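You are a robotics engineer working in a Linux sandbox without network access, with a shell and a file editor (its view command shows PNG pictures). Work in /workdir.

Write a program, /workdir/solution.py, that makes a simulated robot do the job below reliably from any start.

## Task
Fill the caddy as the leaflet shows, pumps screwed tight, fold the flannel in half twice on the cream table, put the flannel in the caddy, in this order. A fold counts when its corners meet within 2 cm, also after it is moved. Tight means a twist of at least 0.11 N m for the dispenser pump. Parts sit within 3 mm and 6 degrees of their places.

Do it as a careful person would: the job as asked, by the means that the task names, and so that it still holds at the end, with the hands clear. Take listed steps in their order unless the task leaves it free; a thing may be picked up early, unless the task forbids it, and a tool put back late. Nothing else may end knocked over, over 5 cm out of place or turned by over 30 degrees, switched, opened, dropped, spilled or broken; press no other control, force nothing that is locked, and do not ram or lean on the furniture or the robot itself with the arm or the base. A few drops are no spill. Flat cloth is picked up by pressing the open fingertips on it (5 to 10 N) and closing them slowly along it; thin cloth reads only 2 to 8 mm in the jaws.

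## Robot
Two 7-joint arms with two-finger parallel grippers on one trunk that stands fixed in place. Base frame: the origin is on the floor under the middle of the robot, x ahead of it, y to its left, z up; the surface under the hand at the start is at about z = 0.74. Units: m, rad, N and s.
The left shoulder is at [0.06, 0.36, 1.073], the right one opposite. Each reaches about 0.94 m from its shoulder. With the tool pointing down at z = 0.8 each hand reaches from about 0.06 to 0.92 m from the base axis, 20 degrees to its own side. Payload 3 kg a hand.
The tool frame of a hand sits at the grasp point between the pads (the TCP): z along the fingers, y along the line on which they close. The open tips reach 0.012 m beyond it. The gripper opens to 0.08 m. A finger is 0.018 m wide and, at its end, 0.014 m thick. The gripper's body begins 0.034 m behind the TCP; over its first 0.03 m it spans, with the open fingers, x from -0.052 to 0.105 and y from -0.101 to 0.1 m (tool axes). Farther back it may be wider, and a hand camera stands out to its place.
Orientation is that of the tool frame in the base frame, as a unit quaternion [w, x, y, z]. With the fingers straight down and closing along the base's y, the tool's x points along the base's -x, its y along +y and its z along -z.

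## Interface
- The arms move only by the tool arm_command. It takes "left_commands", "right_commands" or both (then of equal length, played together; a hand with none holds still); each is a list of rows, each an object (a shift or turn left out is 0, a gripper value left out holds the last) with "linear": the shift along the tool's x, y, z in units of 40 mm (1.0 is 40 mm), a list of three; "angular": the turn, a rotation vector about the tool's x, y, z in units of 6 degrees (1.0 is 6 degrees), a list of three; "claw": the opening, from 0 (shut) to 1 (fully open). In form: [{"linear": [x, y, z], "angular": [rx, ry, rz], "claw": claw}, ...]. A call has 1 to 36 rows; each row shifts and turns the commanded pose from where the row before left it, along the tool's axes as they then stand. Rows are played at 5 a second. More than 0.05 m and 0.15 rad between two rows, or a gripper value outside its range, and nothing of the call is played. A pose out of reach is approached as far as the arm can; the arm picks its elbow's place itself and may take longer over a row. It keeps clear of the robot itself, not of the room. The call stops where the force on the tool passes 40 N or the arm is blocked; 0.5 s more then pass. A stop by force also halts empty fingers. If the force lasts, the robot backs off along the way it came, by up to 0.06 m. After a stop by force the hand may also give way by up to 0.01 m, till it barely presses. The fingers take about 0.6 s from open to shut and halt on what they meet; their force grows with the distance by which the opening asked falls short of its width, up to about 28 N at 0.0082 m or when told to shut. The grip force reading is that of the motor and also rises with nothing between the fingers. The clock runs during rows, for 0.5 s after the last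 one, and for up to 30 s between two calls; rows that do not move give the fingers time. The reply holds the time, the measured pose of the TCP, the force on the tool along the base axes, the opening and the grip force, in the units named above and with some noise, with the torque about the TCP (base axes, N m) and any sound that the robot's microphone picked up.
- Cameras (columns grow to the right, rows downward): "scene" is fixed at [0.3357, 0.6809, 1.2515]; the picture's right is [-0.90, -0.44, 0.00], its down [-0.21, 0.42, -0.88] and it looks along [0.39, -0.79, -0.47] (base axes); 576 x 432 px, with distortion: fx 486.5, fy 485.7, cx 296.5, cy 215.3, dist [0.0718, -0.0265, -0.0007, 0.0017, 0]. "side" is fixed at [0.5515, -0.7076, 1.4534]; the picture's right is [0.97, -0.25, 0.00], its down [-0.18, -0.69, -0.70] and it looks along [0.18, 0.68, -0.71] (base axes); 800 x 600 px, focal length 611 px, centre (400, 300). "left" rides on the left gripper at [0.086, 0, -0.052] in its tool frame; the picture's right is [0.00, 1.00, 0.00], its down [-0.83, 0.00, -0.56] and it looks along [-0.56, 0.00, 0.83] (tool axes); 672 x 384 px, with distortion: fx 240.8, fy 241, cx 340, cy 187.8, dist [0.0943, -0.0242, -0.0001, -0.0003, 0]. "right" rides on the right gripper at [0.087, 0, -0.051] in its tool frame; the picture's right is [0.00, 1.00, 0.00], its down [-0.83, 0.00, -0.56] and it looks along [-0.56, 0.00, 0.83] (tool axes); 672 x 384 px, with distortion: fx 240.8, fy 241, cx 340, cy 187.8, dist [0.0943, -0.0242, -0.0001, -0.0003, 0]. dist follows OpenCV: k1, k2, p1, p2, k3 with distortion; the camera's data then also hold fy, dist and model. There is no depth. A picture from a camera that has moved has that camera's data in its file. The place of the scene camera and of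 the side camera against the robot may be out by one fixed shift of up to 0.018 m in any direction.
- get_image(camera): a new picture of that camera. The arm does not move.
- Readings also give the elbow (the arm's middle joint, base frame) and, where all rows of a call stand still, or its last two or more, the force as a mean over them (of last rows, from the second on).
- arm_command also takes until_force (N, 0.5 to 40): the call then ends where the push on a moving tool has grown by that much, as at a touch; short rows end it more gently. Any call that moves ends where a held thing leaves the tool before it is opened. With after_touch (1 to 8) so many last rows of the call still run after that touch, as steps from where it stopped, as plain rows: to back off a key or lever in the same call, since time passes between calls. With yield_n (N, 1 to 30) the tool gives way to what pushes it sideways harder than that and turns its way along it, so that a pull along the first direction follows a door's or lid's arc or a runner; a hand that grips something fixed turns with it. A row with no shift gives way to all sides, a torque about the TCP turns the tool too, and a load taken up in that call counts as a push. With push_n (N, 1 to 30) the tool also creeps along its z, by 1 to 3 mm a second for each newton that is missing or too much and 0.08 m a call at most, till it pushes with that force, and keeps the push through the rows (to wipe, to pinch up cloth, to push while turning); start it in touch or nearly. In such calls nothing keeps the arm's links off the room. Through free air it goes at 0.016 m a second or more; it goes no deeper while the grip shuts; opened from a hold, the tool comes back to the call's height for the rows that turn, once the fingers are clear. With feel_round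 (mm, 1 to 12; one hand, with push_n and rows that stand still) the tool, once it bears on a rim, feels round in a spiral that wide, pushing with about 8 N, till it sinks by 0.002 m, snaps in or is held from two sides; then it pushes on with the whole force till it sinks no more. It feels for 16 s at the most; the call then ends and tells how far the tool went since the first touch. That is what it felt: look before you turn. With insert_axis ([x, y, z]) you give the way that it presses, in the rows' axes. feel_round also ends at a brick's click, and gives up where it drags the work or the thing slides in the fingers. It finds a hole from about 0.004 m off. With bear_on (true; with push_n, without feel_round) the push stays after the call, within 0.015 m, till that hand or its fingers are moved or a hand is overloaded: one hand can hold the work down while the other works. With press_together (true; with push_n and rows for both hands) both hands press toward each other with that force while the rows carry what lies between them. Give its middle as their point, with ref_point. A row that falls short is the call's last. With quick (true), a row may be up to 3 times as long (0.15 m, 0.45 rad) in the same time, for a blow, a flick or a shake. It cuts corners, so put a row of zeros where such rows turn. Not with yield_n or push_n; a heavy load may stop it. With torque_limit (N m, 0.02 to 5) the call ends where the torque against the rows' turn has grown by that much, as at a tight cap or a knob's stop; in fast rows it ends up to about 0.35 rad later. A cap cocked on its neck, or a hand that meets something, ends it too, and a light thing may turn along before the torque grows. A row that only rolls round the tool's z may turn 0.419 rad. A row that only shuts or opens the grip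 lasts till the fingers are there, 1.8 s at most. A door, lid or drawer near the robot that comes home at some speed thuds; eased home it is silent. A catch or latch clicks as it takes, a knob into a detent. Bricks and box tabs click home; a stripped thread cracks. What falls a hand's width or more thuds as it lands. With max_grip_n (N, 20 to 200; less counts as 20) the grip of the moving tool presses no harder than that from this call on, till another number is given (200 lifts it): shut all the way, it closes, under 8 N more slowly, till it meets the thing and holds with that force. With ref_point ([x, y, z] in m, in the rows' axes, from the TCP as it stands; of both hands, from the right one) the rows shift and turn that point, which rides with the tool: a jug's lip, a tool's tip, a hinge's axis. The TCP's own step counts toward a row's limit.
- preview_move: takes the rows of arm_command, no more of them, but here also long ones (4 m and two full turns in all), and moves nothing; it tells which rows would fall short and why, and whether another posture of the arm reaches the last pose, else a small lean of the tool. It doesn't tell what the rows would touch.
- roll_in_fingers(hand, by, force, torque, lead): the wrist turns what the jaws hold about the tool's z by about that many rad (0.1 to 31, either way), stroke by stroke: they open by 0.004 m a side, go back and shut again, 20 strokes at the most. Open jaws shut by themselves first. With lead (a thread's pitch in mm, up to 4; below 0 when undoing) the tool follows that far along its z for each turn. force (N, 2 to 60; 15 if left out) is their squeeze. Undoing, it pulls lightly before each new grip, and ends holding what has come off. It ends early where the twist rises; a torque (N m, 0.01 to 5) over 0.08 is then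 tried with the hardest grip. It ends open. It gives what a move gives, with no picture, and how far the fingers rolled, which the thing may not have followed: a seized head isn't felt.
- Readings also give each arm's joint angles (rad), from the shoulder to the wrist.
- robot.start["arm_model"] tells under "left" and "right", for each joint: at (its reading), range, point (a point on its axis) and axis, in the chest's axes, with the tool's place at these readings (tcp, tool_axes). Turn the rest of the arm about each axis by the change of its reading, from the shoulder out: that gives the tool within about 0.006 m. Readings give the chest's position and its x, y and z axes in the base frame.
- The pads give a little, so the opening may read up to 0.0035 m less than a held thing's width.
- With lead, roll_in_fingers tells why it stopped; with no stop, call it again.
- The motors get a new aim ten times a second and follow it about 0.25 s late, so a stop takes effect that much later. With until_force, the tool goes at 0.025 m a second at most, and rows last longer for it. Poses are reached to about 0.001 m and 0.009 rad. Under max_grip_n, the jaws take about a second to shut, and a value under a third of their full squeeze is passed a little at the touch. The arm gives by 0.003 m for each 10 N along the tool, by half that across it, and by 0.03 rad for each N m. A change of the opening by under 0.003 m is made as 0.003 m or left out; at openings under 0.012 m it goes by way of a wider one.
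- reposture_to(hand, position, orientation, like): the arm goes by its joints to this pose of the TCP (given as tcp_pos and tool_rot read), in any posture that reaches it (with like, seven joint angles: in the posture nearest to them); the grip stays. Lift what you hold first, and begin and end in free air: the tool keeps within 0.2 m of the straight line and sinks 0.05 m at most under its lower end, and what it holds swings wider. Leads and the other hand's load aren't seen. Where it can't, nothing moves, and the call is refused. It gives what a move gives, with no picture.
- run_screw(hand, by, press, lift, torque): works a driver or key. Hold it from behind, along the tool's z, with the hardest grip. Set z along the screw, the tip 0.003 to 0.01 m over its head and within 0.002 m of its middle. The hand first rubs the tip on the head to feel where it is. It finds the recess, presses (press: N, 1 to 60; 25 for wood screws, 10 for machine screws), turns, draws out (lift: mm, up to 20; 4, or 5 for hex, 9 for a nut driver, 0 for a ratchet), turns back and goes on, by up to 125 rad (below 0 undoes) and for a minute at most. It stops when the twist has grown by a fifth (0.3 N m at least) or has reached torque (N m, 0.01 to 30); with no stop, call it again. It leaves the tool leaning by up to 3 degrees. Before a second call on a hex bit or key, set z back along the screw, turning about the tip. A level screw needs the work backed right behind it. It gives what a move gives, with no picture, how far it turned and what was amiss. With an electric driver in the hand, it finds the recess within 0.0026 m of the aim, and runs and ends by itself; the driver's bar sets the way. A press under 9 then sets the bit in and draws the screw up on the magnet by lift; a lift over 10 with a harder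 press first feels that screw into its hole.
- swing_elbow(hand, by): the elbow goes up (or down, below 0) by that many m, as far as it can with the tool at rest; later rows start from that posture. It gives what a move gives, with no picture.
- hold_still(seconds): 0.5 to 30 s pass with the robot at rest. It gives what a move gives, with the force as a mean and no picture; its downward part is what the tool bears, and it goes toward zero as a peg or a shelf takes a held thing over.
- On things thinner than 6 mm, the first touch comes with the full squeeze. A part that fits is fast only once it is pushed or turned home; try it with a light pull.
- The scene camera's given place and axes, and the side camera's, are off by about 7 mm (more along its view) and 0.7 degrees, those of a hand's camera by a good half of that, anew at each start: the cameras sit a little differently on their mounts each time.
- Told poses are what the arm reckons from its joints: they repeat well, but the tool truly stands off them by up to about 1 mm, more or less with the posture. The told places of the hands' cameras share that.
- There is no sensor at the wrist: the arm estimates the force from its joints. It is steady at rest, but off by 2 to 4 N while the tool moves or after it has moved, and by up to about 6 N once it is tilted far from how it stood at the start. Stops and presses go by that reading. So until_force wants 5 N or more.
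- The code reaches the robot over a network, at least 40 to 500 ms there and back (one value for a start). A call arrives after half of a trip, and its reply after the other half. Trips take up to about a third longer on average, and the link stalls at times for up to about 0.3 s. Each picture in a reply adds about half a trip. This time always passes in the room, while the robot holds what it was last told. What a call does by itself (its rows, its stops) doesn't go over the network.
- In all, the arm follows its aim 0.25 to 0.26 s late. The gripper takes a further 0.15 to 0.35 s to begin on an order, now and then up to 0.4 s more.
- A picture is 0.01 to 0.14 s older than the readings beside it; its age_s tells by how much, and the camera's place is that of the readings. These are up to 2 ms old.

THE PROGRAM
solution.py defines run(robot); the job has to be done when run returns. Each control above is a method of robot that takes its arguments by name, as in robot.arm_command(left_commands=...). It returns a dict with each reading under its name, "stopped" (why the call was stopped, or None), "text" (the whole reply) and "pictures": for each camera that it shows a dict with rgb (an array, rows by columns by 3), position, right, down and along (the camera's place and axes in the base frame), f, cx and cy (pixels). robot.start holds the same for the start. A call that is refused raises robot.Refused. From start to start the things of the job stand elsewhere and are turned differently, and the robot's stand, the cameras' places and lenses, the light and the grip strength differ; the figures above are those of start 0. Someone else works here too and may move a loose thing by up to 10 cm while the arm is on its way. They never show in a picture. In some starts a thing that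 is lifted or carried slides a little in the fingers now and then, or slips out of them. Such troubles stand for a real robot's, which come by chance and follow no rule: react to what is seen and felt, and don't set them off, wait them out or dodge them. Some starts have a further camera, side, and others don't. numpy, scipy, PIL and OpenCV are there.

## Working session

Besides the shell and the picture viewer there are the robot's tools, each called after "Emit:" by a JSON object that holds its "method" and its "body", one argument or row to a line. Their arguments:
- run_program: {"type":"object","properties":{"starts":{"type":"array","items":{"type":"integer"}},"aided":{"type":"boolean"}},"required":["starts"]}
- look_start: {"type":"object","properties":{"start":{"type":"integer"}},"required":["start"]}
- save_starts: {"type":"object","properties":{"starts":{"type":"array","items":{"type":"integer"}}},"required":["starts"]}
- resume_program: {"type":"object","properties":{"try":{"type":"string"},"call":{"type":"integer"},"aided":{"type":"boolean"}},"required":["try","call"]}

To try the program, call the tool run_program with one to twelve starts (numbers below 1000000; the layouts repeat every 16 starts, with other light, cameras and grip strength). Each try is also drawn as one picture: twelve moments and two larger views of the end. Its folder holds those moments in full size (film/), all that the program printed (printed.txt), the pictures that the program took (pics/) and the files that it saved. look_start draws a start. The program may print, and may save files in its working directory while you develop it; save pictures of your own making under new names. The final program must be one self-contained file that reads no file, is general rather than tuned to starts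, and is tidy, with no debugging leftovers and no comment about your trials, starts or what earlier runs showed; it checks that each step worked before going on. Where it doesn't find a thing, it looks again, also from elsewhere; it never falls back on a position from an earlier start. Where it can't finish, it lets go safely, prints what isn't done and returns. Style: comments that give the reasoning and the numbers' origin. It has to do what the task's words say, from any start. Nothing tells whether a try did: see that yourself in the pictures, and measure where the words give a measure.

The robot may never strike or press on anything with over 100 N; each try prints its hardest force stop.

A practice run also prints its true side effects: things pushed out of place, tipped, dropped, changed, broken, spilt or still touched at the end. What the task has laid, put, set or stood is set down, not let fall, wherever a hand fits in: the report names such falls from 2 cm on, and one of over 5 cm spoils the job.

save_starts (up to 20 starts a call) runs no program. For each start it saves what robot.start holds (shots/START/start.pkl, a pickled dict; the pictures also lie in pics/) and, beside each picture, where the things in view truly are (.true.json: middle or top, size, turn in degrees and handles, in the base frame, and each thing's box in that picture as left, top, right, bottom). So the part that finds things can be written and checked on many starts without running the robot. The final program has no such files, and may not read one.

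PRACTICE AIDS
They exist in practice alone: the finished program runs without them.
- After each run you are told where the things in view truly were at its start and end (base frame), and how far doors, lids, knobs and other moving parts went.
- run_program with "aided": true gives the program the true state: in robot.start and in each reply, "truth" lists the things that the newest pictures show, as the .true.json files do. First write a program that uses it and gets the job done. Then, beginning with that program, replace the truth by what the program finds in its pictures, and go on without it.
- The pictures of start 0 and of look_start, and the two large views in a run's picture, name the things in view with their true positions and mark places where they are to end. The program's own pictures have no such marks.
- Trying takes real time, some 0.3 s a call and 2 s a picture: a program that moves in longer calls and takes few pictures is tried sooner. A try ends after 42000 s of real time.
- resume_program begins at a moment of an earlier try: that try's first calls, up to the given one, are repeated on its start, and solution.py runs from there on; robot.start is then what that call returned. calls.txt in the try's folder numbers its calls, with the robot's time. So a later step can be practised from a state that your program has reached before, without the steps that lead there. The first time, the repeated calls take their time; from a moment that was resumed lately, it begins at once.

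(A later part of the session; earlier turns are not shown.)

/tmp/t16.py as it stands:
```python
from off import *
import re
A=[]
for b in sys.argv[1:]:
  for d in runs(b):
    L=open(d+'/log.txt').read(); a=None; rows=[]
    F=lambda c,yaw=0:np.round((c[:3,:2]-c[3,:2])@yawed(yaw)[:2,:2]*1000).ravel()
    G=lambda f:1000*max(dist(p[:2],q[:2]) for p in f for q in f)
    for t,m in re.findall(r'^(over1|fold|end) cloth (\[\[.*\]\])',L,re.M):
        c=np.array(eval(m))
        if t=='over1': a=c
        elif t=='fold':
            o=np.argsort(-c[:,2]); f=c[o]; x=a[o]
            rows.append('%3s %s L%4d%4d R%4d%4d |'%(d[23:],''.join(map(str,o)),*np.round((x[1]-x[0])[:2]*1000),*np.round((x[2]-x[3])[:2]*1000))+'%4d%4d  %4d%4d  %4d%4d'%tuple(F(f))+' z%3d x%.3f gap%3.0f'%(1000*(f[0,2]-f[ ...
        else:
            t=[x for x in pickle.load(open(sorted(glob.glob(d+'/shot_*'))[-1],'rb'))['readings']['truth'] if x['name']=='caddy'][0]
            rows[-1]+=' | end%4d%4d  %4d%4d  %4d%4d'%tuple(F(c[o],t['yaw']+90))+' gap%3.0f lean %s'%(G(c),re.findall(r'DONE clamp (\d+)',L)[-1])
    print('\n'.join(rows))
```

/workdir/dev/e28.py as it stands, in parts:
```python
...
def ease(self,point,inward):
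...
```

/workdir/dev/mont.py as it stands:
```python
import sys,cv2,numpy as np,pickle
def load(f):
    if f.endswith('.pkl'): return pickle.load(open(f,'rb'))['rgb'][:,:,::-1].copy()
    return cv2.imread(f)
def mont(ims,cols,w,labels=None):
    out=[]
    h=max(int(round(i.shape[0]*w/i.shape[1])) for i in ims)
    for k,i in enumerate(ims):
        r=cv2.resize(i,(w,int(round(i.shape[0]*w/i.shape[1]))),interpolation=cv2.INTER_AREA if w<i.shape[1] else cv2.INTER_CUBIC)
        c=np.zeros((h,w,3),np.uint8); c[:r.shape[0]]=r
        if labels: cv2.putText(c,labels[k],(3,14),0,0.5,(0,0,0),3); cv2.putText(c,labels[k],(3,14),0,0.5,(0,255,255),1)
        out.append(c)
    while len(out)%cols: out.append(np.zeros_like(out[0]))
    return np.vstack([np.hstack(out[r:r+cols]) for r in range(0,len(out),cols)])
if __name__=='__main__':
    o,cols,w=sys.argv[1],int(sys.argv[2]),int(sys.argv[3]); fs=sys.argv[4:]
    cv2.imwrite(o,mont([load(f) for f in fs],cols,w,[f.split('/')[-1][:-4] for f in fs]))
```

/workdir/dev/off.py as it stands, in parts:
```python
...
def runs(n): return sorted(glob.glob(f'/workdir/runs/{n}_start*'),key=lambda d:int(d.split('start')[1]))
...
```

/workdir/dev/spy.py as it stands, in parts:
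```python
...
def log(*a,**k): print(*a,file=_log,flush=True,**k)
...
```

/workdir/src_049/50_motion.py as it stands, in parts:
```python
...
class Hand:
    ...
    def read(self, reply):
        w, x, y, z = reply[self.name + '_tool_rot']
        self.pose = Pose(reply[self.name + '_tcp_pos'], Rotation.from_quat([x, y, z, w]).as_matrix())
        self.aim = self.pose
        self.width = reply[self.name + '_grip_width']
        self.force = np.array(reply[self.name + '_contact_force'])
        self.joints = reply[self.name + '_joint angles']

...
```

Emit:
{"method": "run_program", "body": {
  "starts": [516,532,548,564,580,596,612,628,644,660,676,692],
  "aided": true
}}

```text
start 516: the program ran to its end; ended at 201 s after 113 calls; force stops 0; side effects: none; picture: runs/050_start516/film.png
truly, at the start (base frame, m): caddy middle [0.851, -0.329, 0.755], turned -92.0 degrees; hand wash bottle middle [0.633, -0.181, 0.789], turned -79.0 degrees; hand lotion bottle middle [0.636, -0.295, 0.789], turned -102.0 degrees; soap bar middle [0.705, -0.157, 0.771], turned 8.0 degrees; dispenser pump middle [0.639, -0.427, 0.805], turned -108.0 degrees; dispenser pump middle [0.62, -0.484, 0.805], turned -108.0 degrees; flannel middle [0.765, 0.273, 0.761], its own corners [[0.864, 0.296, 0.744], [0.808, 0.173, 0.743], [0.818, 0.22, 0.769], [0.692, 0.39, 0.743]], 31% lying open; cream table top [0.915, -0.02, 0.74], turned -90.0 degrees; caddy top [0.85, -0.36, 0.746], turned -92.0 degrees; pump holder middle [0.636, -0.457, 0.777], turned -108.0 degrees
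truly, at the end (base frame, m): caddy middle [0.851, -0.329, 0.755], turned -92.0 degrees; hand wash bottle middle [0.633, -0.181, 0.789], turned -79.0 degrees; hand lotion bottle middle [0.636, -0.295, 0.789], turned -102.0 degrees; soap bar middle [0.705, -0.157, 0.771], turned 8.0 degrees; dispenser pump middle [0.639, -0.427, 0.805], turned -108.0 degrees; dispenser pump middle [0.62, -0.484, 0.805], turned -108.0 degrees; flannel middle [0.843, -0.36, 0.758], its own corners [[0.772, -0.403, 0.77], [0.771, -0.421, 0.765], [0.766, -0.415, 0.754], [0.767, -0.41, 0.749]], 27% lying open; cream table top [0.915, -0.02, 0.74], turned -90.0 degrees; caddy top [0.85, -0.36, 0.746], turned -92.0 degrees; pump holder middle [0.636, -0.457, 0.777], turned -108.0 degrees; leaflet middle [1.074, -0.16, 0.873], turned -90.0 degrees
0.012 (0.0025, 0.006)
Not done: the flannel's corners lie 30 mm apart.
[(17, 30), 18] 1320 200.6

start 532: the program ran to its end; ended at 242 s after 114 calls; force stops 0; side effects: none; picture: runs/050_start532/film.png
truly, at the start (base frame, m): caddy middle [0.851, -0.329, 0.755], turned -92.0 degrees; hand wash bottle middle [0.633, -0.181, 0.789], turned -79.0 degrees; hand lotion bottle middle [0.636, -0.294, 0.789], turned -102.0 degrees; soap bar middle [0.705, -0.157, 0.771], turned 8.0 degrees; dispenser pump middle [0.639, -0.427, 0.805], turned -108.0 degrees; dispenser pump middle [0.62, -0.483, 0.805], turned -108.0 degrees; flannel middle [0.765, 0.273, 0.761], its own corners [[0.864, 0.297, 0.744], [0.808, 0.173, 0.743], [0.818, 0.22, 0.769], [0.692, 0.39, 0.743]], 31% lying open; cream table top [0.915, -0.02, 0.74], turned -90.0 degrees; caddy top [0.85, -0.36, 0.746], turned -92.0 degrees; pump holder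 middle [0.636, -0.457, 0.777], turned -108.0 degrees
truly, at the end (base frame, m): caddy middle [0.851, -0.329, 0.755], turned -92.0 degrees; hand wash bottle middle [0.633, -0.181, 0.789], turned -79.0 degrees; hand lotion bottle middle [0.636, -0.294, 0.789], turned -102.0 degrees; soap bar middle [0.705, -0.157, 0.771], turned 8.0 degrees; dispenser pump middle [0.639, -0.427, 0.805], turned -108.0 degrees; dispenser pump middle [0.62, -0.483, 0.805], turned -108.0 degrees; flannel middle [0.847, -0.352, 0.758], its own corners [[0.778, -0.402, 0.774], [0.778, -0.419, 0.76], [0.772, -0.403, 0.755], [0.772, -0.402, 0.749]], 28% lying open; cream table top [0.915, -0.02, 0.74], turned -90.0 degrees; caddy top [0.85, -0.36, 0.746], turned -92.0 degrees; pump holder middle [0.636, -0.457, 0.777], turned -108.0 degrees; leaflet middle [1.074, -0.16, 0.873], turned -90.0 degrees
0.016 (0.0025, 0.006)
[(18, 15), 18] 1541 241.1

start 548: the program ran to its end; ended at 249 s after 114 calls; force stops 0; side effects: none; picture: runs/050_start548/film.png
truly, at the start (base frame, m): caddy middle [0.851, -0.329, 0.755], turned -92.0 degrees; hand wash bottle middle [0.633, -0.181, 0.789], turned -79.0 degrees; hand lotion bottle middle [0.636, -0.295, 0.789], turned -102.0 degrees; soap bar middle [0.705, -0.157, 0.771], turned 8.0 degrees; dispenser pump middle [0.639, -0.427, 0.805], turned -108.0 degrees; dispenser pump middle [0.62, -0.484, 0.805], turned -108.0 degrees; flannel middle [0.765, 0.273, 0.761], its own corners [[0.864, 0.296, 0.744], [0.808, 0.173, 0.743], [0.818, 0.22, 0.769], [0.692, 0.39, 0.743]], 31% lying open; cream table top [0.915, -0.02, 0.74], turned -90.0 degrees; caddy top [0.85, -0.36, 0.746], turned -92.0 degrees; pump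 holder middle [0.636, -0.457, 0.777], turned -108.0 degrees
truly, at the end (base frame, m): caddy middle [0.851, -0.329, 0.755], turned -92.0 degrees; hand wash bottle middle [0.633, -0.181, 0.789], turned -79.0 degrees; hand lotion bottle middle [0.636, -0.295, 0.789], turned -102.0 degrees; soap bar middle [0.705, -0.157, 0.771], turned 8.0 degrees; dispenser pump middle [0.639, -0.427, 0.805], turned -108.0 degrees; dispenser pump middle [0.62, -0.484, 0.805], turned -108.0 degrees; flannel middle [0.846, -0.359, 0.758], its own corners [[0.777, -0.405, 0.769], [0.777, -0.423, 0.761], [0.772, -0.418, 0.754], [0.771, -0.415, 0.749]], 28% lying open; cream table top [0.915, -0.02, 0.74], turned -90.0 degrees; caddy top [0.85, -0.36, 0.746], turned -92.0 degrees; pump holder middle [0.636, -0.457, 0.777], turned -108.0 degrees; leaflet middle [1.074, -0.16, 0.873], turned -90.0 degrees
0.012 (0.004, 0.004)
[(14, 16), 18] 1462 248.2

start 564: the program ran to its end; ended at 266 s after 112 calls; force stops 0; side effects: none; picture: runs/050_start564/film.png
truly, at the start (base frame, m): caddy middle [0.851, -0.329, 0.755], turned -92.0 degrees; hand wash bottle middle [0.633, -0.181, 0.789], turned -79.0 degrees; hand lotion bottle middle [0.636, -0.295, 0.789], turned -102.0 degrees; soap bar middle [0.705, -0.157, 0.771], turned 8.0 degrees; dispenser pump middle [0.639, -0.427, 0.805], turned -108.0 degrees; dispenser pump middle [0.62, -0.484, 0.805], turned -108.0 degrees; flannel middle [0.765, 0.273, 0.761], its own corners [[0.864, 0.296, 0.744], [0.808, 0.173, 0.743], [0.818, 0.22, 0.769], [0.692, 0.39, 0.743]], 31% lying open; cream table top [0.915, -0.02, 0.74], turned -90.0 degrees; caddy top [0.85, -0.36, 0.746], turned -92.0 degrees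; pump holder middle [0.636, -0.457, 0.777], turned -108.0 degrees
truly, at the end (base frame, m): caddy middle [0.851, -0.329, 0.755], turned -92.0 degrees; hand wash bottle middle [0.633, -0.181, 0.789], turned -79.0 degrees; hand lotion bottle middle [0.636, -0.295, 0.789], turned -102.0 degrees; soap bar middle [0.705, -0.157, 0.771], turned 8.0 degrees; dispenser pump middle [0.639, -0.427, 0.805], turned -108.0 degrees; dispenser pump middle [0.62, -0.484, 0.805], turned -108.0 degrees; flannel middle [0.847, -0.354, 0.76], its own corners [[0.778, -0.406, 0.77], [0.777, -0.42, 0.759], [0.774, -0.402, 0.755], [0.774, -0.402, 0.749]], 27% lying open; cream table top [0.915, -0.02, 0.74], turned -90.0 degrees; caddy top [0.85, -0.36, 0.746], turned -92.0 degrees; pump holder middle [0.636, -0.457, 0.777], turned -108.0 degrees; leaflet middle [1.074, -0.16, 0.873], turned -90.0 degrees
0.016 (0.004, 0.004)
Not done: the flannel's corners lie 21 mm apart.
[(19, 21), 18] 1646 264.7

start 580: the program ran to its end; ended at 68 s after 39 calls; force stops 0; side effects: none; picture: runs/050_start580/film.png
truly, at the start (base frame, m): caddy middle [0.851, -0.329, 0.755], turned -92.0 degrees; hand wash bottle middle [0.633, -0.181, 0.789], turned -79.0 degrees; hand lotion bottle middle [0.636, -0.295, 0.789], turned -102.0 degrees; soap bar middle [0.705, -0.157, 0.771], turned 8.0 degrees; dispenser pump middle [0.639, -0.427, 0.805], turned -108.0 degrees; dispenser pump middle [0.62, -0.484, 0.805], turned -108.0 degrees; flannel middle [0.765, 0.273, 0.761], its own corners [[0.864, 0.296, 0.744], [0.808, 0.173, 0.743], [0.818, 0.22, 0.769], [0.692, 0.39, 0.743]], 31% lying open; cream table top [0.915, -0.02, 0.74], turned -90.0 degrees;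 caddy top [0.85, -0.36, 0.746], turned -92.0 degrees; pump holder middle [0.636, -0.457, 0.777], turned -108.0 degrees
truly, at the end (base frame, m): caddy middle [0.851, -0.329, 0.755], turned -92.0 degrees; hand wash bottle middle [0.633, -0.181, 0.789], turned -79.0 degrees; hand lotion bottle middle [0.636, -0.295, 0.789], turned -102.0 degrees; soap bar middle [0.705, -0.157, 0.771], turned 8.0 degrees; dispenser pump middle [0.639, -0.427, 0.805], turned -108.0 degrees; dispenser pump middle [0.62, -0.484, 0.805], turned -108.0 degrees; flannel middle [0.71, 0.166, 0.755], its own corners [[0.61, 0.255, 0.743], [0.784, 0.284, 0.743], [0.756, 0.214, 0.76], [0.642, -0.001, 0.743]], 46% lying open; cream table top [0.915, -0.02, 0.74], turned -90.0 degrees; caddy top [0.85, -0.36, 0.746], turned -92.0 degrees; leaflet middle [1.074, -0.16, 0.873], turned -90.0 degrees
0.012 (0.0025, 0.004)
Trying again: the flannel is not where it was
EXC the flannel is not where it was
[] 369 67.3

start 596: the program ran to its end; ended at 231 s after 115 calls; force stops 0; side effects: none; picture: runs/050_start596/film.png
truly, at the start (base frame, m): caddy middle [0.851, -0.329, 0.755], turned -92.0 degrees; hand wash bottle middle [0.633, -0.181, 0.789], turned -79.0 degrees; hand lotion bottle middle [0.636, -0.295, 0.789], turned -102.0 degrees; soap bar middle [0.705, -0.157, 0.771], turned 8.0 degrees; dispenser pump middle [0.639, -0.427, 0.805], turned -108.0 degrees; dispenser pump middle [0.62, -0.484, 0.805], turned -108.0 degrees; flannel middle [0.765, 0.273, 0.761], its own corners [[0.864, 0.296, 0.744], [0.808, 0.173, 0.743], [0.818, 0.22, 0.769], [0.692, 0.39, 0.743]], 31% lying open; cream table top [0.915, -0.02, 0.74], turned -90.0 degrees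; caddy top [0.85, -0.36, 0.746], turned -92.0 degrees; pump holder middle [0.636, -0.457, 0.777], turned -108.0 degrees
truly, at the end (base frame, m): caddy middle [0.851, -0.329, 0.755], turned -92.0 degrees; hand wash bottle middle [0.633, -0.181, 0.789], turned -79.0 degrees; hand lotion bottle middle [0.636, -0.295, 0.789], turned -102.0 degrees; soap bar middle [0.705, -0.157, 0.771], turned 8.0 degrees; dispenser pump middle [0.639, -0.427, 0.805], turned -108.0 degrees; dispenser pump middle [0.62, -0.484, 0.805], turned -108.0 degrees; flannel middle [0.846, -0.356, 0.758], its own corners [[0.777, -0.407, 0.77], [0.774, -0.421, 0.761], [0.774, -0.411, 0.755], [0.774, -0.407, 0.749]], 28% lying open; cream table top [0.915, -0.02, 0.74], turned -90.0 degrees; caddy top [0.85, -0.36, 0.746], turned -92.0 degrees; pump holder middle [0.636, -0.457, 0.777], turned -108.0 degrees; leaflet middle [1.074, -0.16, 0.873], turned -90.0 degrees
0.016 (0.0025, 0.004)
[(15, 15), 14] 1514 230.9

start 612: the program ran to its end; ended at 211 s after 113 calls; force stops 0; side effects: none; picture: runs/050_start612/film.png
truly, at the start (base frame, m): caddy middle [0.851, -0.329, 0.755], turned -92.0 degrees; hand wash bottle middle [0.633, -0.181, 0.789], turned -79.0 degrees; hand lotion bottle middle [0.636, -0.295, 0.789], turned -102.0 degrees; soap bar middle [0.705, -0.157, 0.771], turned 8.0 degrees; dispenser pump middle [0.639, -0.427, 0.805], turned -108.0 degrees; dispenser pump middle [0.62, -0.484, 0.805], turned -108.0 degrees; flannel middle [0.765, 0.273, 0.761], its own corners [[0.864, 0.296, 0.744], [0.808, 0.173, 0.743], [0.818, 0.22, 0.769], [0.692, 0.39, 0.743]], 31% lying open; cream table top [0.915, -0.02, 0.74], turned -90.0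 degrees; caddy top [0.85, -0.36, 0.746], turned -92.0 degrees; pump holder middle [0.636, -0.457, 0.777], turned -108.0 degrees
truly, at the end (base frame, m): caddy middle [0.851, -0.329, 0.755], turned -92.0 degrees; hand wash bottle middle [0.633, -0.181, 0.789], turned -79.0 degrees; hand lotion bottle middle [0.636, -0.295, 0.789], turned -102.0 degrees; soap bar middle [0.705, -0.157, 0.771], turned 8.0 degrees; dispenser pump middle [0.639, -0.427, 0.805], turned -108.0 degrees; dispenser pump middle [0.62, -0.484, 0.805], turned -108.0 degrees; flannel middle [0.847, -0.358, 0.758], its own corners [[0.776, -0.404, 0.77], [0.775, -0.421, 0.762], [0.773, -0.416, 0.755], [0.773, -0.411, 0.749]], 27% lying open; cream table top [0.915, -0.02, 0.74], turned -90.0 degrees; caddy top [0.85, -0.36, 0.746], turned -92.0 degrees; pump holder middle [0.636, -0.457, 0.777], turned -108.0 degrees; leaflet middle [1.074, -0.16, 0.873], turned -90.0 degrees
0.012 (0.0025, 0.006)
Not done: the flannel's corners lie 19 mm apart.
[(15, 19), 17] 1418 211.3

start 628: the program ran to its end; ended at 210 s after 114 calls; force stops 0; side effects: none; picture: runs/050_start628/film.png
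truly, at the start (base frame, m): caddy middle [0.851, -0.329, 0.755], turned -92.0 degrees; hand wash bottle middle [0.633, -0.181, 0.789], turned -79.0 degrees; hand lotion bottle middle [0.636, -0.295, 0.789], turned -102.0 degrees; soap bar middle [0.705, -0.157, 0.771], turned 8.0 degrees; dispenser pump middle [0.639, -0.427, 0.805], turned -108.0 degrees; dispenser pump middle [0.62, -0.484, 0.805], turned -108.0 degrees; flannel middle [0.765, 0.273, 0.761], its own corners [[0.864, 0.296, 0.744], [0.808, 0.173, 0.743], [0.818, 0.22, 0.769], [0.692, 0.39, 0.743]], 31% lying open; cream table top [0.915, -0.02, 0.74], turned -90.0 degrees; caddy top [0.85, -0.36, 0.746], turned -92.0 degrees; pump holder middle [0.636, -0.457, 0.777], turned -108.0 degrees
truly, at the end (base frame, m): caddy middle [0.851, -0.329, 0.755], turned -92.0 degrees; hand wash bottle middle [0.633, -0.181, 0.789], turned -79.0 degrees; hand lotion bottle middle [0.636, -0.295, 0.789], turned -102.0 degrees; soap bar middle [0.705, -0.157, 0.771], turned 8.0 degrees; dispenser pump middle [0.639, -0.427, 0.805], turned -108.0 degrees; dispenser pump middle [0.62, -0.484, 0.805], turned -108.0 degrees; flannel middle [0.845, -0.356, 0.758], its own corners [[0.775, -0.402, 0.77], [0.776, -0.421, 0.761], [0.77, -0.413, 0.754], [0.77, -0.407, 0.749]], 28% lying open; cream table top [0.915, -0.02, 0.74], turned -90.0 degrees; caddy top [0.85, -0.36, 0.746], turned -92.0 degrees; pump holder middle [0.636, -0.457, 0.777], turned -108.0 degrees; leaflet middle [1.074, -0.16, 0.873], turned -90.0 degrees
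0.016 (0.0025, 0.006)
[(15, 16), 19] 1355 209.3

start 644: the program ran to its end; ended at 232 s after 113 calls; force stops 0; side effects: none; picture: runs/050_start644/film.png
truly, at the start (base frame, m): caddy middle [0.851, -0.329, 0.755], turned -92.0 degrees; hand wash bottle middle [0.633, -0.181, 0.789], turned -79.0 degrees; hand lotion bottle middle [0.636, -0.294, 0.789], turned -102.0 degrees; soap bar middle [0.705, -0.157, 0.771], turned 8.0 degrees; dispenser pump middle [0.639, -0.427, 0.805], turned -108.0 degrees; dispenser pump middle [0.62, -0.483, 0.805], turned -108.0 degrees; flannel middle [0.765, 0.273, 0.761], its own corners [[0.864, 0.297, 0.744], [0.808, 0.173, 0.743], [0.818, 0.22, 0.769], [0.692, 0.39, 0.743]], 31% lying open; cream table top [0.915, -0.02, 0.74], turned -90.0 degrees; caddy top [0.85, -0.36, 0.746], turned -92.0 degrees; pump holder middle [0.636, -0.457, 0.777], turned -108.0 degrees
truly, at the end (base frame, m): caddy middle [0.851, -0.329, 0.755], turned -92.0 degrees; hand wash bottle middle [0.633, -0.181, 0.789], turned -79.0 degrees; hand lotion bottle middle [0.636, -0.294, 0.789], turned -102.0 degrees; soap bar middle [0.705, -0.157, 0.771], turned 8.0 degrees; dispenser pump middle [0.639, -0.427, 0.805], turned -108.0 degrees; dispenser pump middle [0.62, -0.483, 0.805], turned -108.0 degrees; flannel middle [0.843, -0.351, 0.76], its own corners [[0.772, -0.401, 0.769], [0.775, -0.42, 0.758], [0.768, -0.392, 0.755], [0.767, -0.396, 0.749]], 27% lying open; cream table top [0.915, -0.02, 0.74], turned -90.0 degrees; caddy top [0.85, -0.36, 0.746], turned -92.0 degrees; pump holder middle [0.636, -0.457, 0.777], turned -108.0 degrees; leaflet middle [1.074, -0.16, 0.873], turned -90.0 degrees
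0.012 (0.004, 0.004)
Not done: the flannel's corners lie 20 mm apart.
[(23, 20), 29] 1478 231.5

start 660: the program ran to its end; ended at 212 s after 112 calls; force stops 0; side effects: none; picture: runs/050_start660/film.png
truly, at the start (base frame, m): caddy middle [0.851, -0.329, 0.755], turned -92.0 degrees; hand wash bottle middle [0.633, -0.181, 0.789], turned -79.0 degrees; hand lotion bottle middle [0.636, -0.295, 0.789], turned -102.0 degrees; soap bar middle [0.705, -0.157, 0.771], turned 8.0 degrees; dispenser pump middle [0.639, -0.427, 0.805], turned -108.0 degrees; dispenser pump middle [0.62, -0.484, 0.805], turned -108.0 degrees; flannel middle [0.765, 0.273, 0.761], its own corners [[0.864, 0.296, 0.744], [0.808, 0.173, 0.743], [0.818, 0.22, 0.769], [0.692, 0.39, 0.743]], 31% lying open; cream table top [0.915, -0.02, 0.74], turned -90.0 degrees; caddy top [0.85, -0.36, 0.746], turned -92.0 degrees
truly, at the end (base frame, m): caddy middle [0.851, -0.329, 0.755], turned -92.0 degrees; hand wash bottle middle [0.633, -0.181, 0.789], turned -79.0 degrees; hand lotion bottle middle [0.636, -0.295, 0.789], turned -102.0 degrees; soap bar middle [0.705, -0.157, 0.771], turned 8.0 degrees; dispenser pump middle [0.639, -0.427, 0.805], turned -108.0 degrees; dispenser pump middle [0.62, -0.484, 0.805], turned -108.0 degrees; flannel middle [0.844, -0.351, 0.76], its own corners [[0.774, -0.403, 0.77], [0.775, -0.42, 0.757], [0.769, -0.397, 0.755], [0.77, -0.396, 0.749]], 27% lying open; cream table top [0.915, -0.02, 0.74], turned -90.0 degrees; caddy top [0.85, -0.36, 0.746], turned -92.0 degrees; pump holder middle [0.636, -0.457, 0.777], turned -108.0 degrees; leaflet middle [1.074, -0.16, 0.873], turned -90.0 degrees
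0.016 (0.004, 0.004)
Not done: the flannel's corners lie 24 mm apart.
[(22, 24), 25] 1363 212.2

start 676: the program ran to its end; ended at 208 s after 112 calls; force stops 0; side effects: none; picture: runs/050_start676/film.png
truly, at the start (base frame, m): caddy middle [0.851, -0.329, 0.755], turned -92.0 degrees; hand wash bottle middle [0.633, -0.181, 0.789], turned -79.0 degrees; hand lotion bottle middle [0.636, -0.295, 0.789], turned -102.0 degrees; soap bar middle [0.705, -0.157, 0.771], turned 8.0 degrees; dispenser pump middle [0.639, -0.427, 0.805], turned -108.0 degrees; dispenser pump middle [0.62, -0.484, 0.805], turned -108.0 degrees; flannel middle [0.765, 0.273, 0.761], its own corners [[0.864, 0.296, 0.744], [0.808, 0.173, 0.743], [0.818, 0.22, 0.769], [0.692, 0.39, 0.743]], 31% lying open; cream table top [0.915, -0.02, 0.74], turned -90.0 degrees; caddy top [0.85, -0.36, 0.746], turned -92.0 degrees; pump holder middle [0.636, -0.457, 0.777], turned -108.0 degrees
truly, at the end (base frame, m): caddy middle [0.851, -0.329, 0.755], turned -92.0 degrees; hand wash bottle middle [0.633, -0.181, 0.789], turned -79.0 degrees; hand lotion bottle middle [0.636, -0.295, 0.789], turned -102.0 degrees; soap bar middle [0.705, -0.157, 0.771], turned 8.0 degrees; dispenser pump middle [0.639, -0.427, 0.805], turned -108.0 degrees; dispenser pump middle [0.62, -0.484, 0.805], turned -108.0 degrees; flannel middle [0.837, -0.354, 0.758], its own corners [[0.77, -0.402, 0.77], [0.769, -0.42, 0.761], [0.765, -0.415, 0.754], [0.765, -0.41, 0.749]], 27% lying open; cream table top [0.915, -0.02, 0.74], turned -90.0 degrees; caddy top [0.85, -0.36, 0.746], turned -92.0 degrees; pump holder middle [0.636, -0.457, 0.777], turned -108.0 degrees; leaflet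 middle [1.074, -0.16, 0.873], turned -90.0 degrees
0.012 (0.0025, 0.004)
Not done: the flannel's corners lie 20 mm apart.
[(16, 20), 18] 1402 208.2

start 692: the program ran to its end; ended at 240 s after 114 calls; force stops 0; side effects: none; picture: runs/050_start692/film.png
truly, at the start (base frame, m): caddy middle [0.851, -0.329, 0.755], turned -92.0 degrees; hand wash bottle middle [0.633, -0.181, 0.789], turned -79.0 degrees; hand lotion bottle middle [0.636, -0.295, 0.789], turned -102.0 degrees; soap bar middle [0.705, -0.157, 0.771], turned 8.0 degrees; dispenser pump middle [0.639, -0.427, 0.805], turned -108.0 degrees; dispenser pump middle [0.62, -0.484, 0.805], turned -108.0 degrees; flannel middle [0.765, 0.273, 0.761], its own corners [[0.864, 0.296, 0.744], [0.808, 0.173, 0.743], [0.818, 0.22, 0.769], [0.692, 0.39, 0.743]], 31% lying open; cream table top [0.915, -0.02, 0.74], turned -90.0 degrees; caddy top [0.85, -0.36, 0.746], turned -92.0 degrees; pump holder middle [0.636, -0.457, 0.777], turned -108.0 degrees
truly, at the end (base frame, m): caddy middle [0.851, -0.329, 0.755], turned -92.0 degrees; hand wash bottle middle [0.633, -0.181, 0.789], turned -79.0 degrees; hand lotion bottle middle [0.636, -0.295, 0.789], turned -102.0 degrees; soap bar middle [0.705, -0.157, 0.771], turned 8.0 degrees; dispenser pump middle [0.639, -0.427, 0.805], turned -108.0 degrees; dispenser pump middle [0.62, -0.484, 0.805], turned -108.0 degrees; flannel middle [0.846, -0.352, 0.758], its own corners [[0.776, -0.4, 0.772], [0.775, -0.419, 0.76], [0.77, -0.4, 0.755], [0.769, -0.402, 0.749]], 28% lying open; cream table top [0.915, -0.02, 0.74], turned -90.0 degrees; caddy top [0.85, -0.36, 0.746], turned -92.0 degrees; pump holder middle [0.636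, -0.457, 0.777], turned -108.0 degrees; leaflet middle [1.074, -0.16, 0.873], turned -90.0 degrees
0.016 (0.0025, 0.004)
Not done: the flannel's corners lie 24 mm apart.
[(19, 24), 20] 1461 239.2
```

```bash
cd /workdir; ./py /tmp/t16.py 050; for d in runs/050_*; do echo $d $(grep VARY $d/log.txt); grep -E "ease force" $d/log.txt | tr '\n' ' '; echo; done; cat > /tmp/t21.py <<'E'
from off import *
import re
for d in runs(sys.argv[1]):
    L=open(d+'/log.txt').read()
    m=[np.array(eval(x)) for x in re.findall(r'^ease[01] cloth (\[\[.*\]\])',L,re.M)]
    if len(m)<2: continue
    print(d[-3:],re.findall(r'VARY.*',L)[0],'L before',np.round((m[0][1]-m[0][0])*1000),'after',np.round((m[1][1]-m[1][0])*1000),'moved',np.round((m[1]-m[0])[:,:2]*1000).ravel())
E
./py /tmp/t21.py 050; cat runs/050_start580/log.txt | cut -c1-220 | tail -40
```

```text
516 0123 L  -3  -7 R  -9   2 |  -6  11    -7  -6   -10   0 z 22 x0.611 gap 17 | end   5   7     4 -11    -1  -5 gap 18 lean 20
532 0123 L  -5 -13 R  -3  -2 |  -3  -5    -4 -18    -4  -2 z 21 x0.608 gap 18 | end   6   0     7 -17     0  -1 gap 18 lean 20
548 0123 L  -3 -12 R  -2   0 |   0   7     2  -7    -3  -1 z 19 x0.605 gap 14 | end   6  10     6  -8     1  -3 gap 18 lean 20
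564 0123 L  -5 -12 R  -2  -2 |  -3  -6    -6 -18    -3  -3 z 24 x0.610 gap 19 | end   4  -4     4 -18     0   0 gap 18 lean 20

596 0123 L  -7 -13 R  -1  -2 |  -4  -1   -11 -10    -4  -2 z 21 x0.609 gap 15 | end   3   0     0 -14     0  -4 gap 14 lean 20
612 0123 L  -6 -10 R  -5  -2 |  -2   6    -4  -9    -6  -3 z 22 x0.607 gap 15 | end   3   7     2 -10     0  -5 gap 17 lean 20
628 0123 L  -2 -13 R  -1  -2 |   1   2     2 -13    -2  -4 z 21 x0.609 gap 15 | end   5   5     6 -14     0  -6 gap 19 lean 20
644 0123 L  -2 -10 R  -3  -1 |  -1  -8     1 -23    -4  -2 z 23 x0.608 gap 23 | end   5  -5     9 -24     1   4 gap 29 lean 20
660 0123 L  -3 -11 R  -3  -2 |  -4  -7    -4 -22    -5  -3 z 23 x0.607 gap 22 | end   4  -7     6 -24    -1  -1 gap 25 lean 20
676 0123 L  -6 -12 R  -6  -1 |  -2  10    -5  -6    -7  -2 z 20 x0.603 gap 16 | end   5   8     4 -10     0  -5 gap 18 lean 20
692 0123 L   0 -12 R  -3   0 |   0  -2     3 -19    -4  -1 z 21 x0.610 gap 19 | end   7   2     7 -17     1   2 gap 20 lean 20
runs/050_start516 VARY 0.012 (0.0025, 0.006)
  ease force [-2.8 -3.1  7.4] 0.0158   ease force [-0.6  0.4 10.3] 0.0281 
runs/050_start532 VARY 0.016 (0.0025, 0.006)
  ease force [-2.9 -1.7  7.4] 0.0156   ease force [-0.7  0.2  4.5] 0.0319 
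runs/050_start548 VARY 0.012 (0.004, 0.004)
  ease force [0.1 0.4 5.9] 0.0156   ease force [-0.8  1.8  2.5] 0.0277 
runs/050_start564 VARY 0.016 (0.004, 0.004)
  ease force [-0.4 -0.5  4.4] 0.0154   ease force [ 0.  -1.3  4.3] 0.0322 
runs/050_start580 VARY 0.012 (0.0025, 0.004)

runs/050_start596 VARY 0.016 (0.0025, 0.004)
  ease force [-1.  -0.8  4.5] 0.0161   ease force [-0.4  1.3  3.1] 0.0315 
runs/050_start612 VARY 0.012 (0.0025, 0.006)
  ease force [-1.1  2.9  8.4] 0.0156   ease force [1.2 1.7 5.4] 0.0279 
runs/050_start628 VARY 0.016 (0.0025, 0.006)
  ease force [ 0.2 -1.5  5.9] 0.0156   ease force [0.5 1.2 4.1] 0.0317 
runs/050_start644 VARY 0.012 (0.004, 0.004)
  ease force [-2.   0.2  6.7] 0.016   ease force [0.7 1.8 4.8] 0.0279 
runs/050_start660 VARY 0.016 (0.004, 0.004)
  ease force [-1.  -1.5  5.9] 0.016   ease force [0.8 1.  2.5] 0.0318 
runs/050_start676 VARY 0.012 (0.0025, 0.004)
  ease force [-0.5 -0.9  8.2] 0.0155   ease force [-0.1  0.9  5. ] 0.0277 
runs/050_start692 VARY 0.016 (0.0025, 0.004)
  ease force [-1. -1.  9.] 0.0159   ease force [-0.1 -0.3  4.7] 0.0318 
516 VARY 0.012 (0.0025, 0.006) L before [-3. -7.  5.] after [-3. -7.  5.] moved [ 1.  3.  1.  3. -1.  2. -1.  3.]
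532 VARY 0.016 (0.0025, 0.006) L before [ -5. -13.   8.] after [ -5. -12.   8.] moved [1. 1. 1. 2. 0. 2. 0. 2.]
548 VARY 0.012 (0.004, 0.004) L before [ -3. -12.   6.] after [ -2. -13.   6.] moved [-1. -3.  0. -4.  0.  0.  0.  0.]
564 VARY 0.016 (0.004, 0.004) L before [ -5. -12.   6.] after [ -6. -11.   8.] moved [ 0. -3. -1. -2.  0.  1. -1.  2.]
596 VARY 0.016 (0.0025, 0.004) L before [ -7. -13.   6.] after [ -9. -12.   7.] moved [ 3. -3.  1. -2.  0.  0.  0.  0.]
612 VARY 0.012 (0.0025, 0.006) L before [ -6. -10.   7.] after [ -7. -19.   8.] moved [ 0.  1. -1. -8. -1.  2. -1.  1.]
628 VARY 0.016 (0.0025, 0.006) L before [ -2. -13.   6.] after [ -3. -19.   7.] moved [ 1.  1.  0. -5. -1.  1. -1.  2.]
644 VARY 0.012 (0.004, 0.004) L before [ -2. -10.   7.] after [ -3. -11.   8.] moved [ 0. -3. -1. -4.  0.  0.  0.  0.]
660 VARY 0.016 (0.004, 0.004) L before [ -3. -11.   6.] after [ -5. -12.   8.] moved [ 1. -3. -1. -4.  0.  0.  0.  0.]
676 VARY 0.012 (0.0025, 0.004) L before [ -6. -12.   6.] after [ -7. -10.   6.] moved [ 1. -3.  0. -1.  0.  0.  0.  0.]
692 VARY 0.016 (0.0025, 0.004) L before [  0. -12.   7.] after [ -1. -17.   7.] moved [ 0. -3. -1. -8.  0.  0.  0.  0.]
  mount q0.93 [ 0.001  -0.0005  0.0041 -0.0094  0.0101 -0.0088]
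#21 shot 009 left
over0 cloth [[0.864, 0.296, 0.744], [0.808, 0.173, 0.743], [0.818, 0.22, 0.769], [0.692, 0.39, 0.743]] open 0.31 top 0.798 #21 t=34.1
over0 #21 t=34 gaps [48, 89, 135, 196, 212, 246] ('sides', array([0.1783, 0.1913]), 'area 0.0193', 'folds', None, array([0.7604, 0.2806]))
#23 shot 010 left
DONE drag_out #29 t=52
#31 shot 011 left
over0 cloth [[0.61, 0.255, 0.743], [0.784, 0.284, 0.743], [0.756, 0.214, 0.76], [0.642, -0.001, 0.743]] open 0.46 top 0.788 #31 t=56.0
over0 #31 t=56 gaps [75, 152, 176, 243, 258, 318] ('sides', array([0.1929, 0.28  ]), 'area 0.0267', 'folds', None, array([0.7087, 0.1441]))
#33 shot 012 left
#34 shot 013 right
  ! spread the flannel is not where it was #34 t=60
DONE put_down #34 t=60
#36 shot 014 left
over0 cloth [[0.61, 0.255, 0.743], [0.784, 0.284, 0.743], [0.756, 0.214, 0.76], [0.642, -0.001, 0.743]] open 0.46 top 0.788 #36 t=63.5
over0 #36 t=64 gaps [75, 152, 176, 243, 258, 318] ('sides', array([0.1229, 0.2975]), 'area 0.0178', 'folds', None, array([0.7068, 0.1321]))
#38 shot 015 left
#39 shot 016 right
  ! spread the flannel is not where it was #39 t=67
Traceback (most recent call last):
  File "solution.py", line 2383, in run
    try: _run(S)
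         ~~~~^^^
  File "solution.py", line 2391, in _run
    o=retried(F.fold,F.put_down,2); W.slide_to_brink(o); way=W.laying(sc.caddy.pose.points([TRAY_X,0,0.0])[:2],sc.caddy.pose.yaw+90,20)
  File "solution.py", line 25, in retried
    return step()
  File "solution.py", line 2117, in fold
    self.steps[-1](outline)
    ~~~~~~~~~~~~~~^^^^^^^^^
  File "solution.py", line 2337, in g
    try: r=f(self,*a,**k)
           ~^^^^^^^^^^^^^
  File "solution.py", line 1999, in spread
    self.lay_flat(self.take_hem(*near_hem(outline)) + 0.003)
                  ~~~~~~~~~~~~~^^^^^^^^^^^^^^^^^^^^
  File "solution.py", line 1967, in take_hem
    raise Trouble('the flannel is not where it was')
<run_path>.Trouble: the flannel is not where it was
```

```bash
cd /workdir; cat src/30_pictures.py; cat dev/off.py; cat /tmp/v13.py; ./py /tmp/v13.py 3 560 050.580:9,11,12,13,14,15
```

```text
# ---------------------------------------------------------------------------------------------
# Pictures
# ---------------------------------------------------------------------------------------------
# Colours are judged against the cream table in the same picture, which takes out exposure and
# colour cast: (log red/green, log blue/green) gives a hue (from, to) and a least strength.
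HUES = {'wood': (-85, -25, 0.18), 'pink': (-12, 70, 0.11), 'purple': (36, 88, 0.16),
        'blue': (94, 150, 0.15), 'green': (165, 245, 0.09)}
# Where things may be: the table top inside its wooden rim (x from, x to, y from, y to).
TOP = (0.578, 1.25, -0.648, 0.608)
FRONT = 0.555   # the x of that rim's rounded front edge


def blobs(mask, least):
    """The connected parts of a mask with at least so many pixels, largest first."""
    _, labels, stats, _ = cv2.connectedComponentsWithStats(mask.astype(np.uint8), connectivity=4)
    order = 1 + np.argsort(-stats[1:, cv2.CC_STAT_AREA])
    return [labels == k for k in order if stats[k, cv2.CC_STAT_AREA] >= least]


def grown(mask, pixels):
    size = 2 * abs(pixels) + 1
    disc = cv2.getStructuringElement(cv2.MORPH_ELLIPSE, (size, size))
    return (cv2.dilate if pixels > 0 else cv2.erode)(mask.astype(np.uint8), disc) > 0


def pick(image, uv):
    return image[np.round(uv[:, 1]).astype(int), np.round(uv[:, 0]).astype(int)]


def sample(image, uv):
    uv = np.clip(uv, -10.0, 2000.0).astype(np.float32)
    flat = uv.reshape(-1, 1, 2) if uv.ndim == 2 else uv
    values = cv2.remap(image, flat[..., 0], flat[..., 1], cv2.INTER_LINEAR)
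    return values.reshape(uv.shape[:-1] + image.shape[2:])


class Shot:
    """A hand camera's picture. `mount` is that camera's offset from its told place (see nudged)."""

    def __init__(self, picture, hand, opening, mount, cream=None):
        self.rgb = np.asarray(picture['rgb'])[..., :3].astype(np.float32)
        self.size = self.rgb.shape[:2]
        axes = np.array([picture['right'], picture['down'], picture['along']], float).T
        self.told = Pose(picture['position'], Rotation.from_matrix(axes).as_matrix())
        self.focal = np.array([picture['f'], picture.get('fy', picture['f'])], float)
        self.centre = np.array([picture['cx'], picture['cy']], float)
        self.dist = np.array(picture.get('dist', np.zeros(5)), float)
        self.hand, self.opening = hand, opening
        self.remount(mount)
        self.fingers = self.finger_mask()
        self.judge_colours(cream)

    def remount(self, mount):
        self.camera = self.told.nudged(np.asarray(mount, float))

    def project(self, points, camera=None):
        c = (camera or self.camera).local(points)
        # Points far outside the view are kept outside: the lens's polynomial would fold them back.
        depth = np.maximum(c[..., 2], 0.4 * np.hypot(c[..., 0], c[..., 1]) + 1e-6)
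        x, y = c[..., 0] / depth, c[..., 1] / depth
        k1, k2, p1, p2, k3 = self.dist
        r2 = np.minimum(x * x + y * y, 3.0)
        g = 1 + r2 * (k1 + r2 * (k2 + r2 * k3))
        return np.stack([x * g + 2 * p1 * x * y + p2 * (r2 + 2 * x * x),
                         y * g + p1 * (r2 + 2 * y * y) + 2 * p2 * x * y], -1) * self.focal + self.centre

    def on_level(self, uv, z):
        """Where the sight lines through these pixels meet the height z."""
        matrix = np.array([[self.focal[0], 0, self.centre[0]], [0, self.focal[1], self.centre[1]], [0, 0, 1]])
        flat = cv2.undistortPoints(np.asarray(uv, float).reshape(-1, 1, 2), matrix, self.dist)[:, 0]
        rays = np.c_[flat, np.ones(len(flat))] @ self.camera.R.T
        along = (z - self.camera.p[2]) / np.minimum(rays[:, 2], -1e-3)
        return (self.camera.p + rays * along[:, None]).reshape(np.shape(uv)[:-1] + (3,))

    def inside(self, uv, margin=2):
        return ((uv >= margin) & (uv < np.array(self.size[::-1]) - 1 - margin)).all(-1)

    def outline(self, points):
        """The mask of the convex body with these corners."""
        points = np.asarray(points, float)
        if len(points) <= 8:
            # Midpoints too, since the lens bends long edges.
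            points = ((points[:, None] + points[None]) / 2).reshape(-1, 3)
        mask = np.zeros(self.size, np.uint8)
        hull = cv2.convexHull(np.round(self.project(points) * 16).astype(np.int32))
        cv2.fillConvexPoly(mask, hull, 1, shift=4)
        return mask > 0

    def finger_mask(self):
        """Pads and the links behind them, which splay outward."""
        mask = np.zeros(self.size, bool)
        for side in (-1, 1):
            y = self.opening / 2
            pad = box_corners([-0.009, y + 0.001, -0.012], [0.009, y + 0.015, 0.012])
            link = np.vstack([box_corners([-0.009, y + 0.005, -0.012], [0.009, y + 0.016, 0.008]),
                              box_corners([-0.012, y + 0.006, -0.045], [0.014, y + 0.03, -0.03])])
            for part in (pad, link):
                mask |= self.outline(self.hand.points(part * [1, side, 1]))
        return grown(mask, 3)

    def judge_colours(self, earlier):
        xs, ys = np.meshgrid(np.arange(0.59, 1.0, 0.006), np.arange(TOP[2], TOP[3], 0.006))
        uv = self.project(np.stack([xs, ys, 0 * xs + TABLE], -1).reshape(-1, 3))
        uv = uv[self.inside(uv)].astype(int)
        uv = uv[~self.fingers[uv[:, 1], uv[:, 0]]]
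        seen = self.rgb[uv[:, 1], uv[:, 0]] if len(uv) > 50 else self.rgb.reshape(-1, 3)
        if earlier is not None:
            # A camera keeps its colour cast, so an earlier picture tells which tints can be table.
            like = np.ptp(np.log((seen + 4) / (earlier + 4)), axis=1) < 0.11
            seen = seen[like] if like.sum() > 30 else seen
        # In this mix the table is lighter than bottles, wood and even the sheen of the flannel.
        mix = seen @ [-0.5, 1.0, 0.0]
        low, high = np.percentile(mix, [75, 97])
        cream = np.median(seen[(mix >= low) & (mix <= high)], axis=0)
        # Where the table is burnt out, only its dimmer parts show its true tint.
        dimmer = seen[(mix > 0.7 * high) & (seen.max(1) < 250)]
        self.cream = cream = np.median(dimmer, axis=0) if cream.max() >= 250 and len(dimmer) > 15 else cream
        self.tone = self.rgb / cream
        # Blue is the last to burn out; a lighter pixel is judged against the table as it looks when that light.
        smooth = cv2.GaussianBlur(self.rgb, (0, 0), 0.8)
        logs = np.log((smooth + 4) / (np.minimum(cream * np.maximum(smooth[..., 2:] / cream[2], 1.0), 255.0) + 4))
        red, blue = logs[..., 0] - logs[..., 1], logs[..., 2] - logs[..., 1]
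        light, strength, hue = logs[..., 1], np.hypot(red, blue), np.degrees(np.arctan2(blue, red))
        self.masks = {colour: ((hue - start) % 360 < end - start) & (strength > least)
                      for colour, (start, end, least) in HUES.items()}
        self.masks.update(black=(light < -1.25) & (strength < 0.28), cream=(light > -0.3) & (strength < 0.08))

    def mask(self, colour):
        return self.masks[colour] & ~self.fingers

    def table_mask(self, margin=0.0):
        """The pixels that look at the table top, or at most `margin` past its edge."""
        rows, columns = np.mgrid[0:self.size[0]:4, 0:self.size[1]:4]
        ground = self.on_level(np.stack([columns + 1.5, rows + 1.5], -1), TABLE)
        within = ((ground[..., :2] + margin > TOP[::2]) & (ground[..., :2] - margin < TOP[1::2])).all(-1)
        return cv2.resize(within.astype(np.uint8), self.size[::-1], interpolation=cv2.INTER_NEAREST) > 0

    def from_above(self, image, low, high, z, cell):
        """The picture redrawn as a map of the level z: rows run along x, columns along y."""
        xs, ys = np.meshgrid(np.arange(low[0], high[0], cell), np.arange(low[1], high[1], cell), indexing='ij')
        return sample(image.astype(np.float32), self.project(np.stack([xs, ys, 0 * xs + z], -1)))


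import sys,glob,pickle,os,time; sys.path.insert(0,'/workdir/dev')
for f in sorted(glob.glob('/workdir/src/[0-9]*.py')): exec(compile(open(f).read(),f,'exec'))
from mont import mont
np.set_printoptions(precision=2,suppress=True,linewidth=200)
def load(f,mount=np.zeros(6)):
    d=pickle.load(open(f,'rb')); r=d['readings']; h=d['cam']; q=r[h+'_tool_rot']
    s=Shot(d,Pose(r[h+'_tcp_pos'],Rotation.from_quat(list(q[1:])+[q[0]]).as_matrix()),r[h+'_grip_width'],mount); s.raw=d; return s
def runs(n): return sorted(glob.glob(f'/workdir/runs/{n}_start*'),key=lambda d:int(d.split('start')[1]))
def bgr(s): return s.rgb[:,:,::-1].astype(np.uint8).copy()
COL={'wood':(0,128,255),'pink':(180,105,255),'purple':(160,0,128),'blue':(255,0,0),'green':(0,200,0),'black':(0,0,0),'cream':(255,255,255)}
def seg(s):
    im=np.full(s.size+(3,),128,np.uint8)
    for k,c in COL.items(): im[s.mask(k)]=c
    im[s.fingers]=bgr(s)[s.fingers]; return im
def save(ims,cols,w,labels=None): cv2.imwrite('/workdir/v/a.png',mont(ims,cols,w,labels))
MOUNTS=pickle.load(open('/workdir/dev/mounts.pkl','rb')) if os.path.exists('/workdir/dev/mounts.pkl') else {}
def cload(f):
    k=int(f.split('_start')[1].split('/')[0]); s=load(f)
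    if k in MOUNTS: s.remount(MOUNTS[k][s.raw['cam']])
    return s
def draw(s,fits,scale=3,crop=None,pad=25,others=()):
    im=cv2.resize(bgr(s),None,fx=scale,fy=scale,interpolation=cv2.INTER_CUBIC); U=[]
    for body,pose in fits:
        loc,n,ch=edge_points(s,body,pose,others); uv=s.project(pose.points(loc)); U.append(s.project(pose.points(body.corners)))
        for u in uv: cv2.circle(im,tuple(np.round(((u+0.5)*scale-0.5)*4).astype(int)),4,(0,0,255),-1,cv2.LINE_AA,2)
    if crop:
        U=np.vstack(U); c=(U.min(0)+U.max(0))/2; r=np.ptp(U,axis=0).max()/2+pad; r=min(r,190); c=np.clip(c,r,np.array(s.size[::-1])-r)
        im=im[int((c[1]-r)*scale):int((c[1]+r)*scale),int((c[0]-r)*scale):int((c[0]+r)*scale)]
    return im
from off import *
ims=[];lab=[]
for a in sys.argv[3:]:
    d,ns=a.split(':')
    for n in ns.split(','):
        ims.append(bgr(load(f'runs/{d.replace(".","_start")}/shot_{int(n):03d}.pkl'))); lab.append(d+' '+n)
save(ims,int(sys.argv[1]),int(sys.argv[2]),lab)
```

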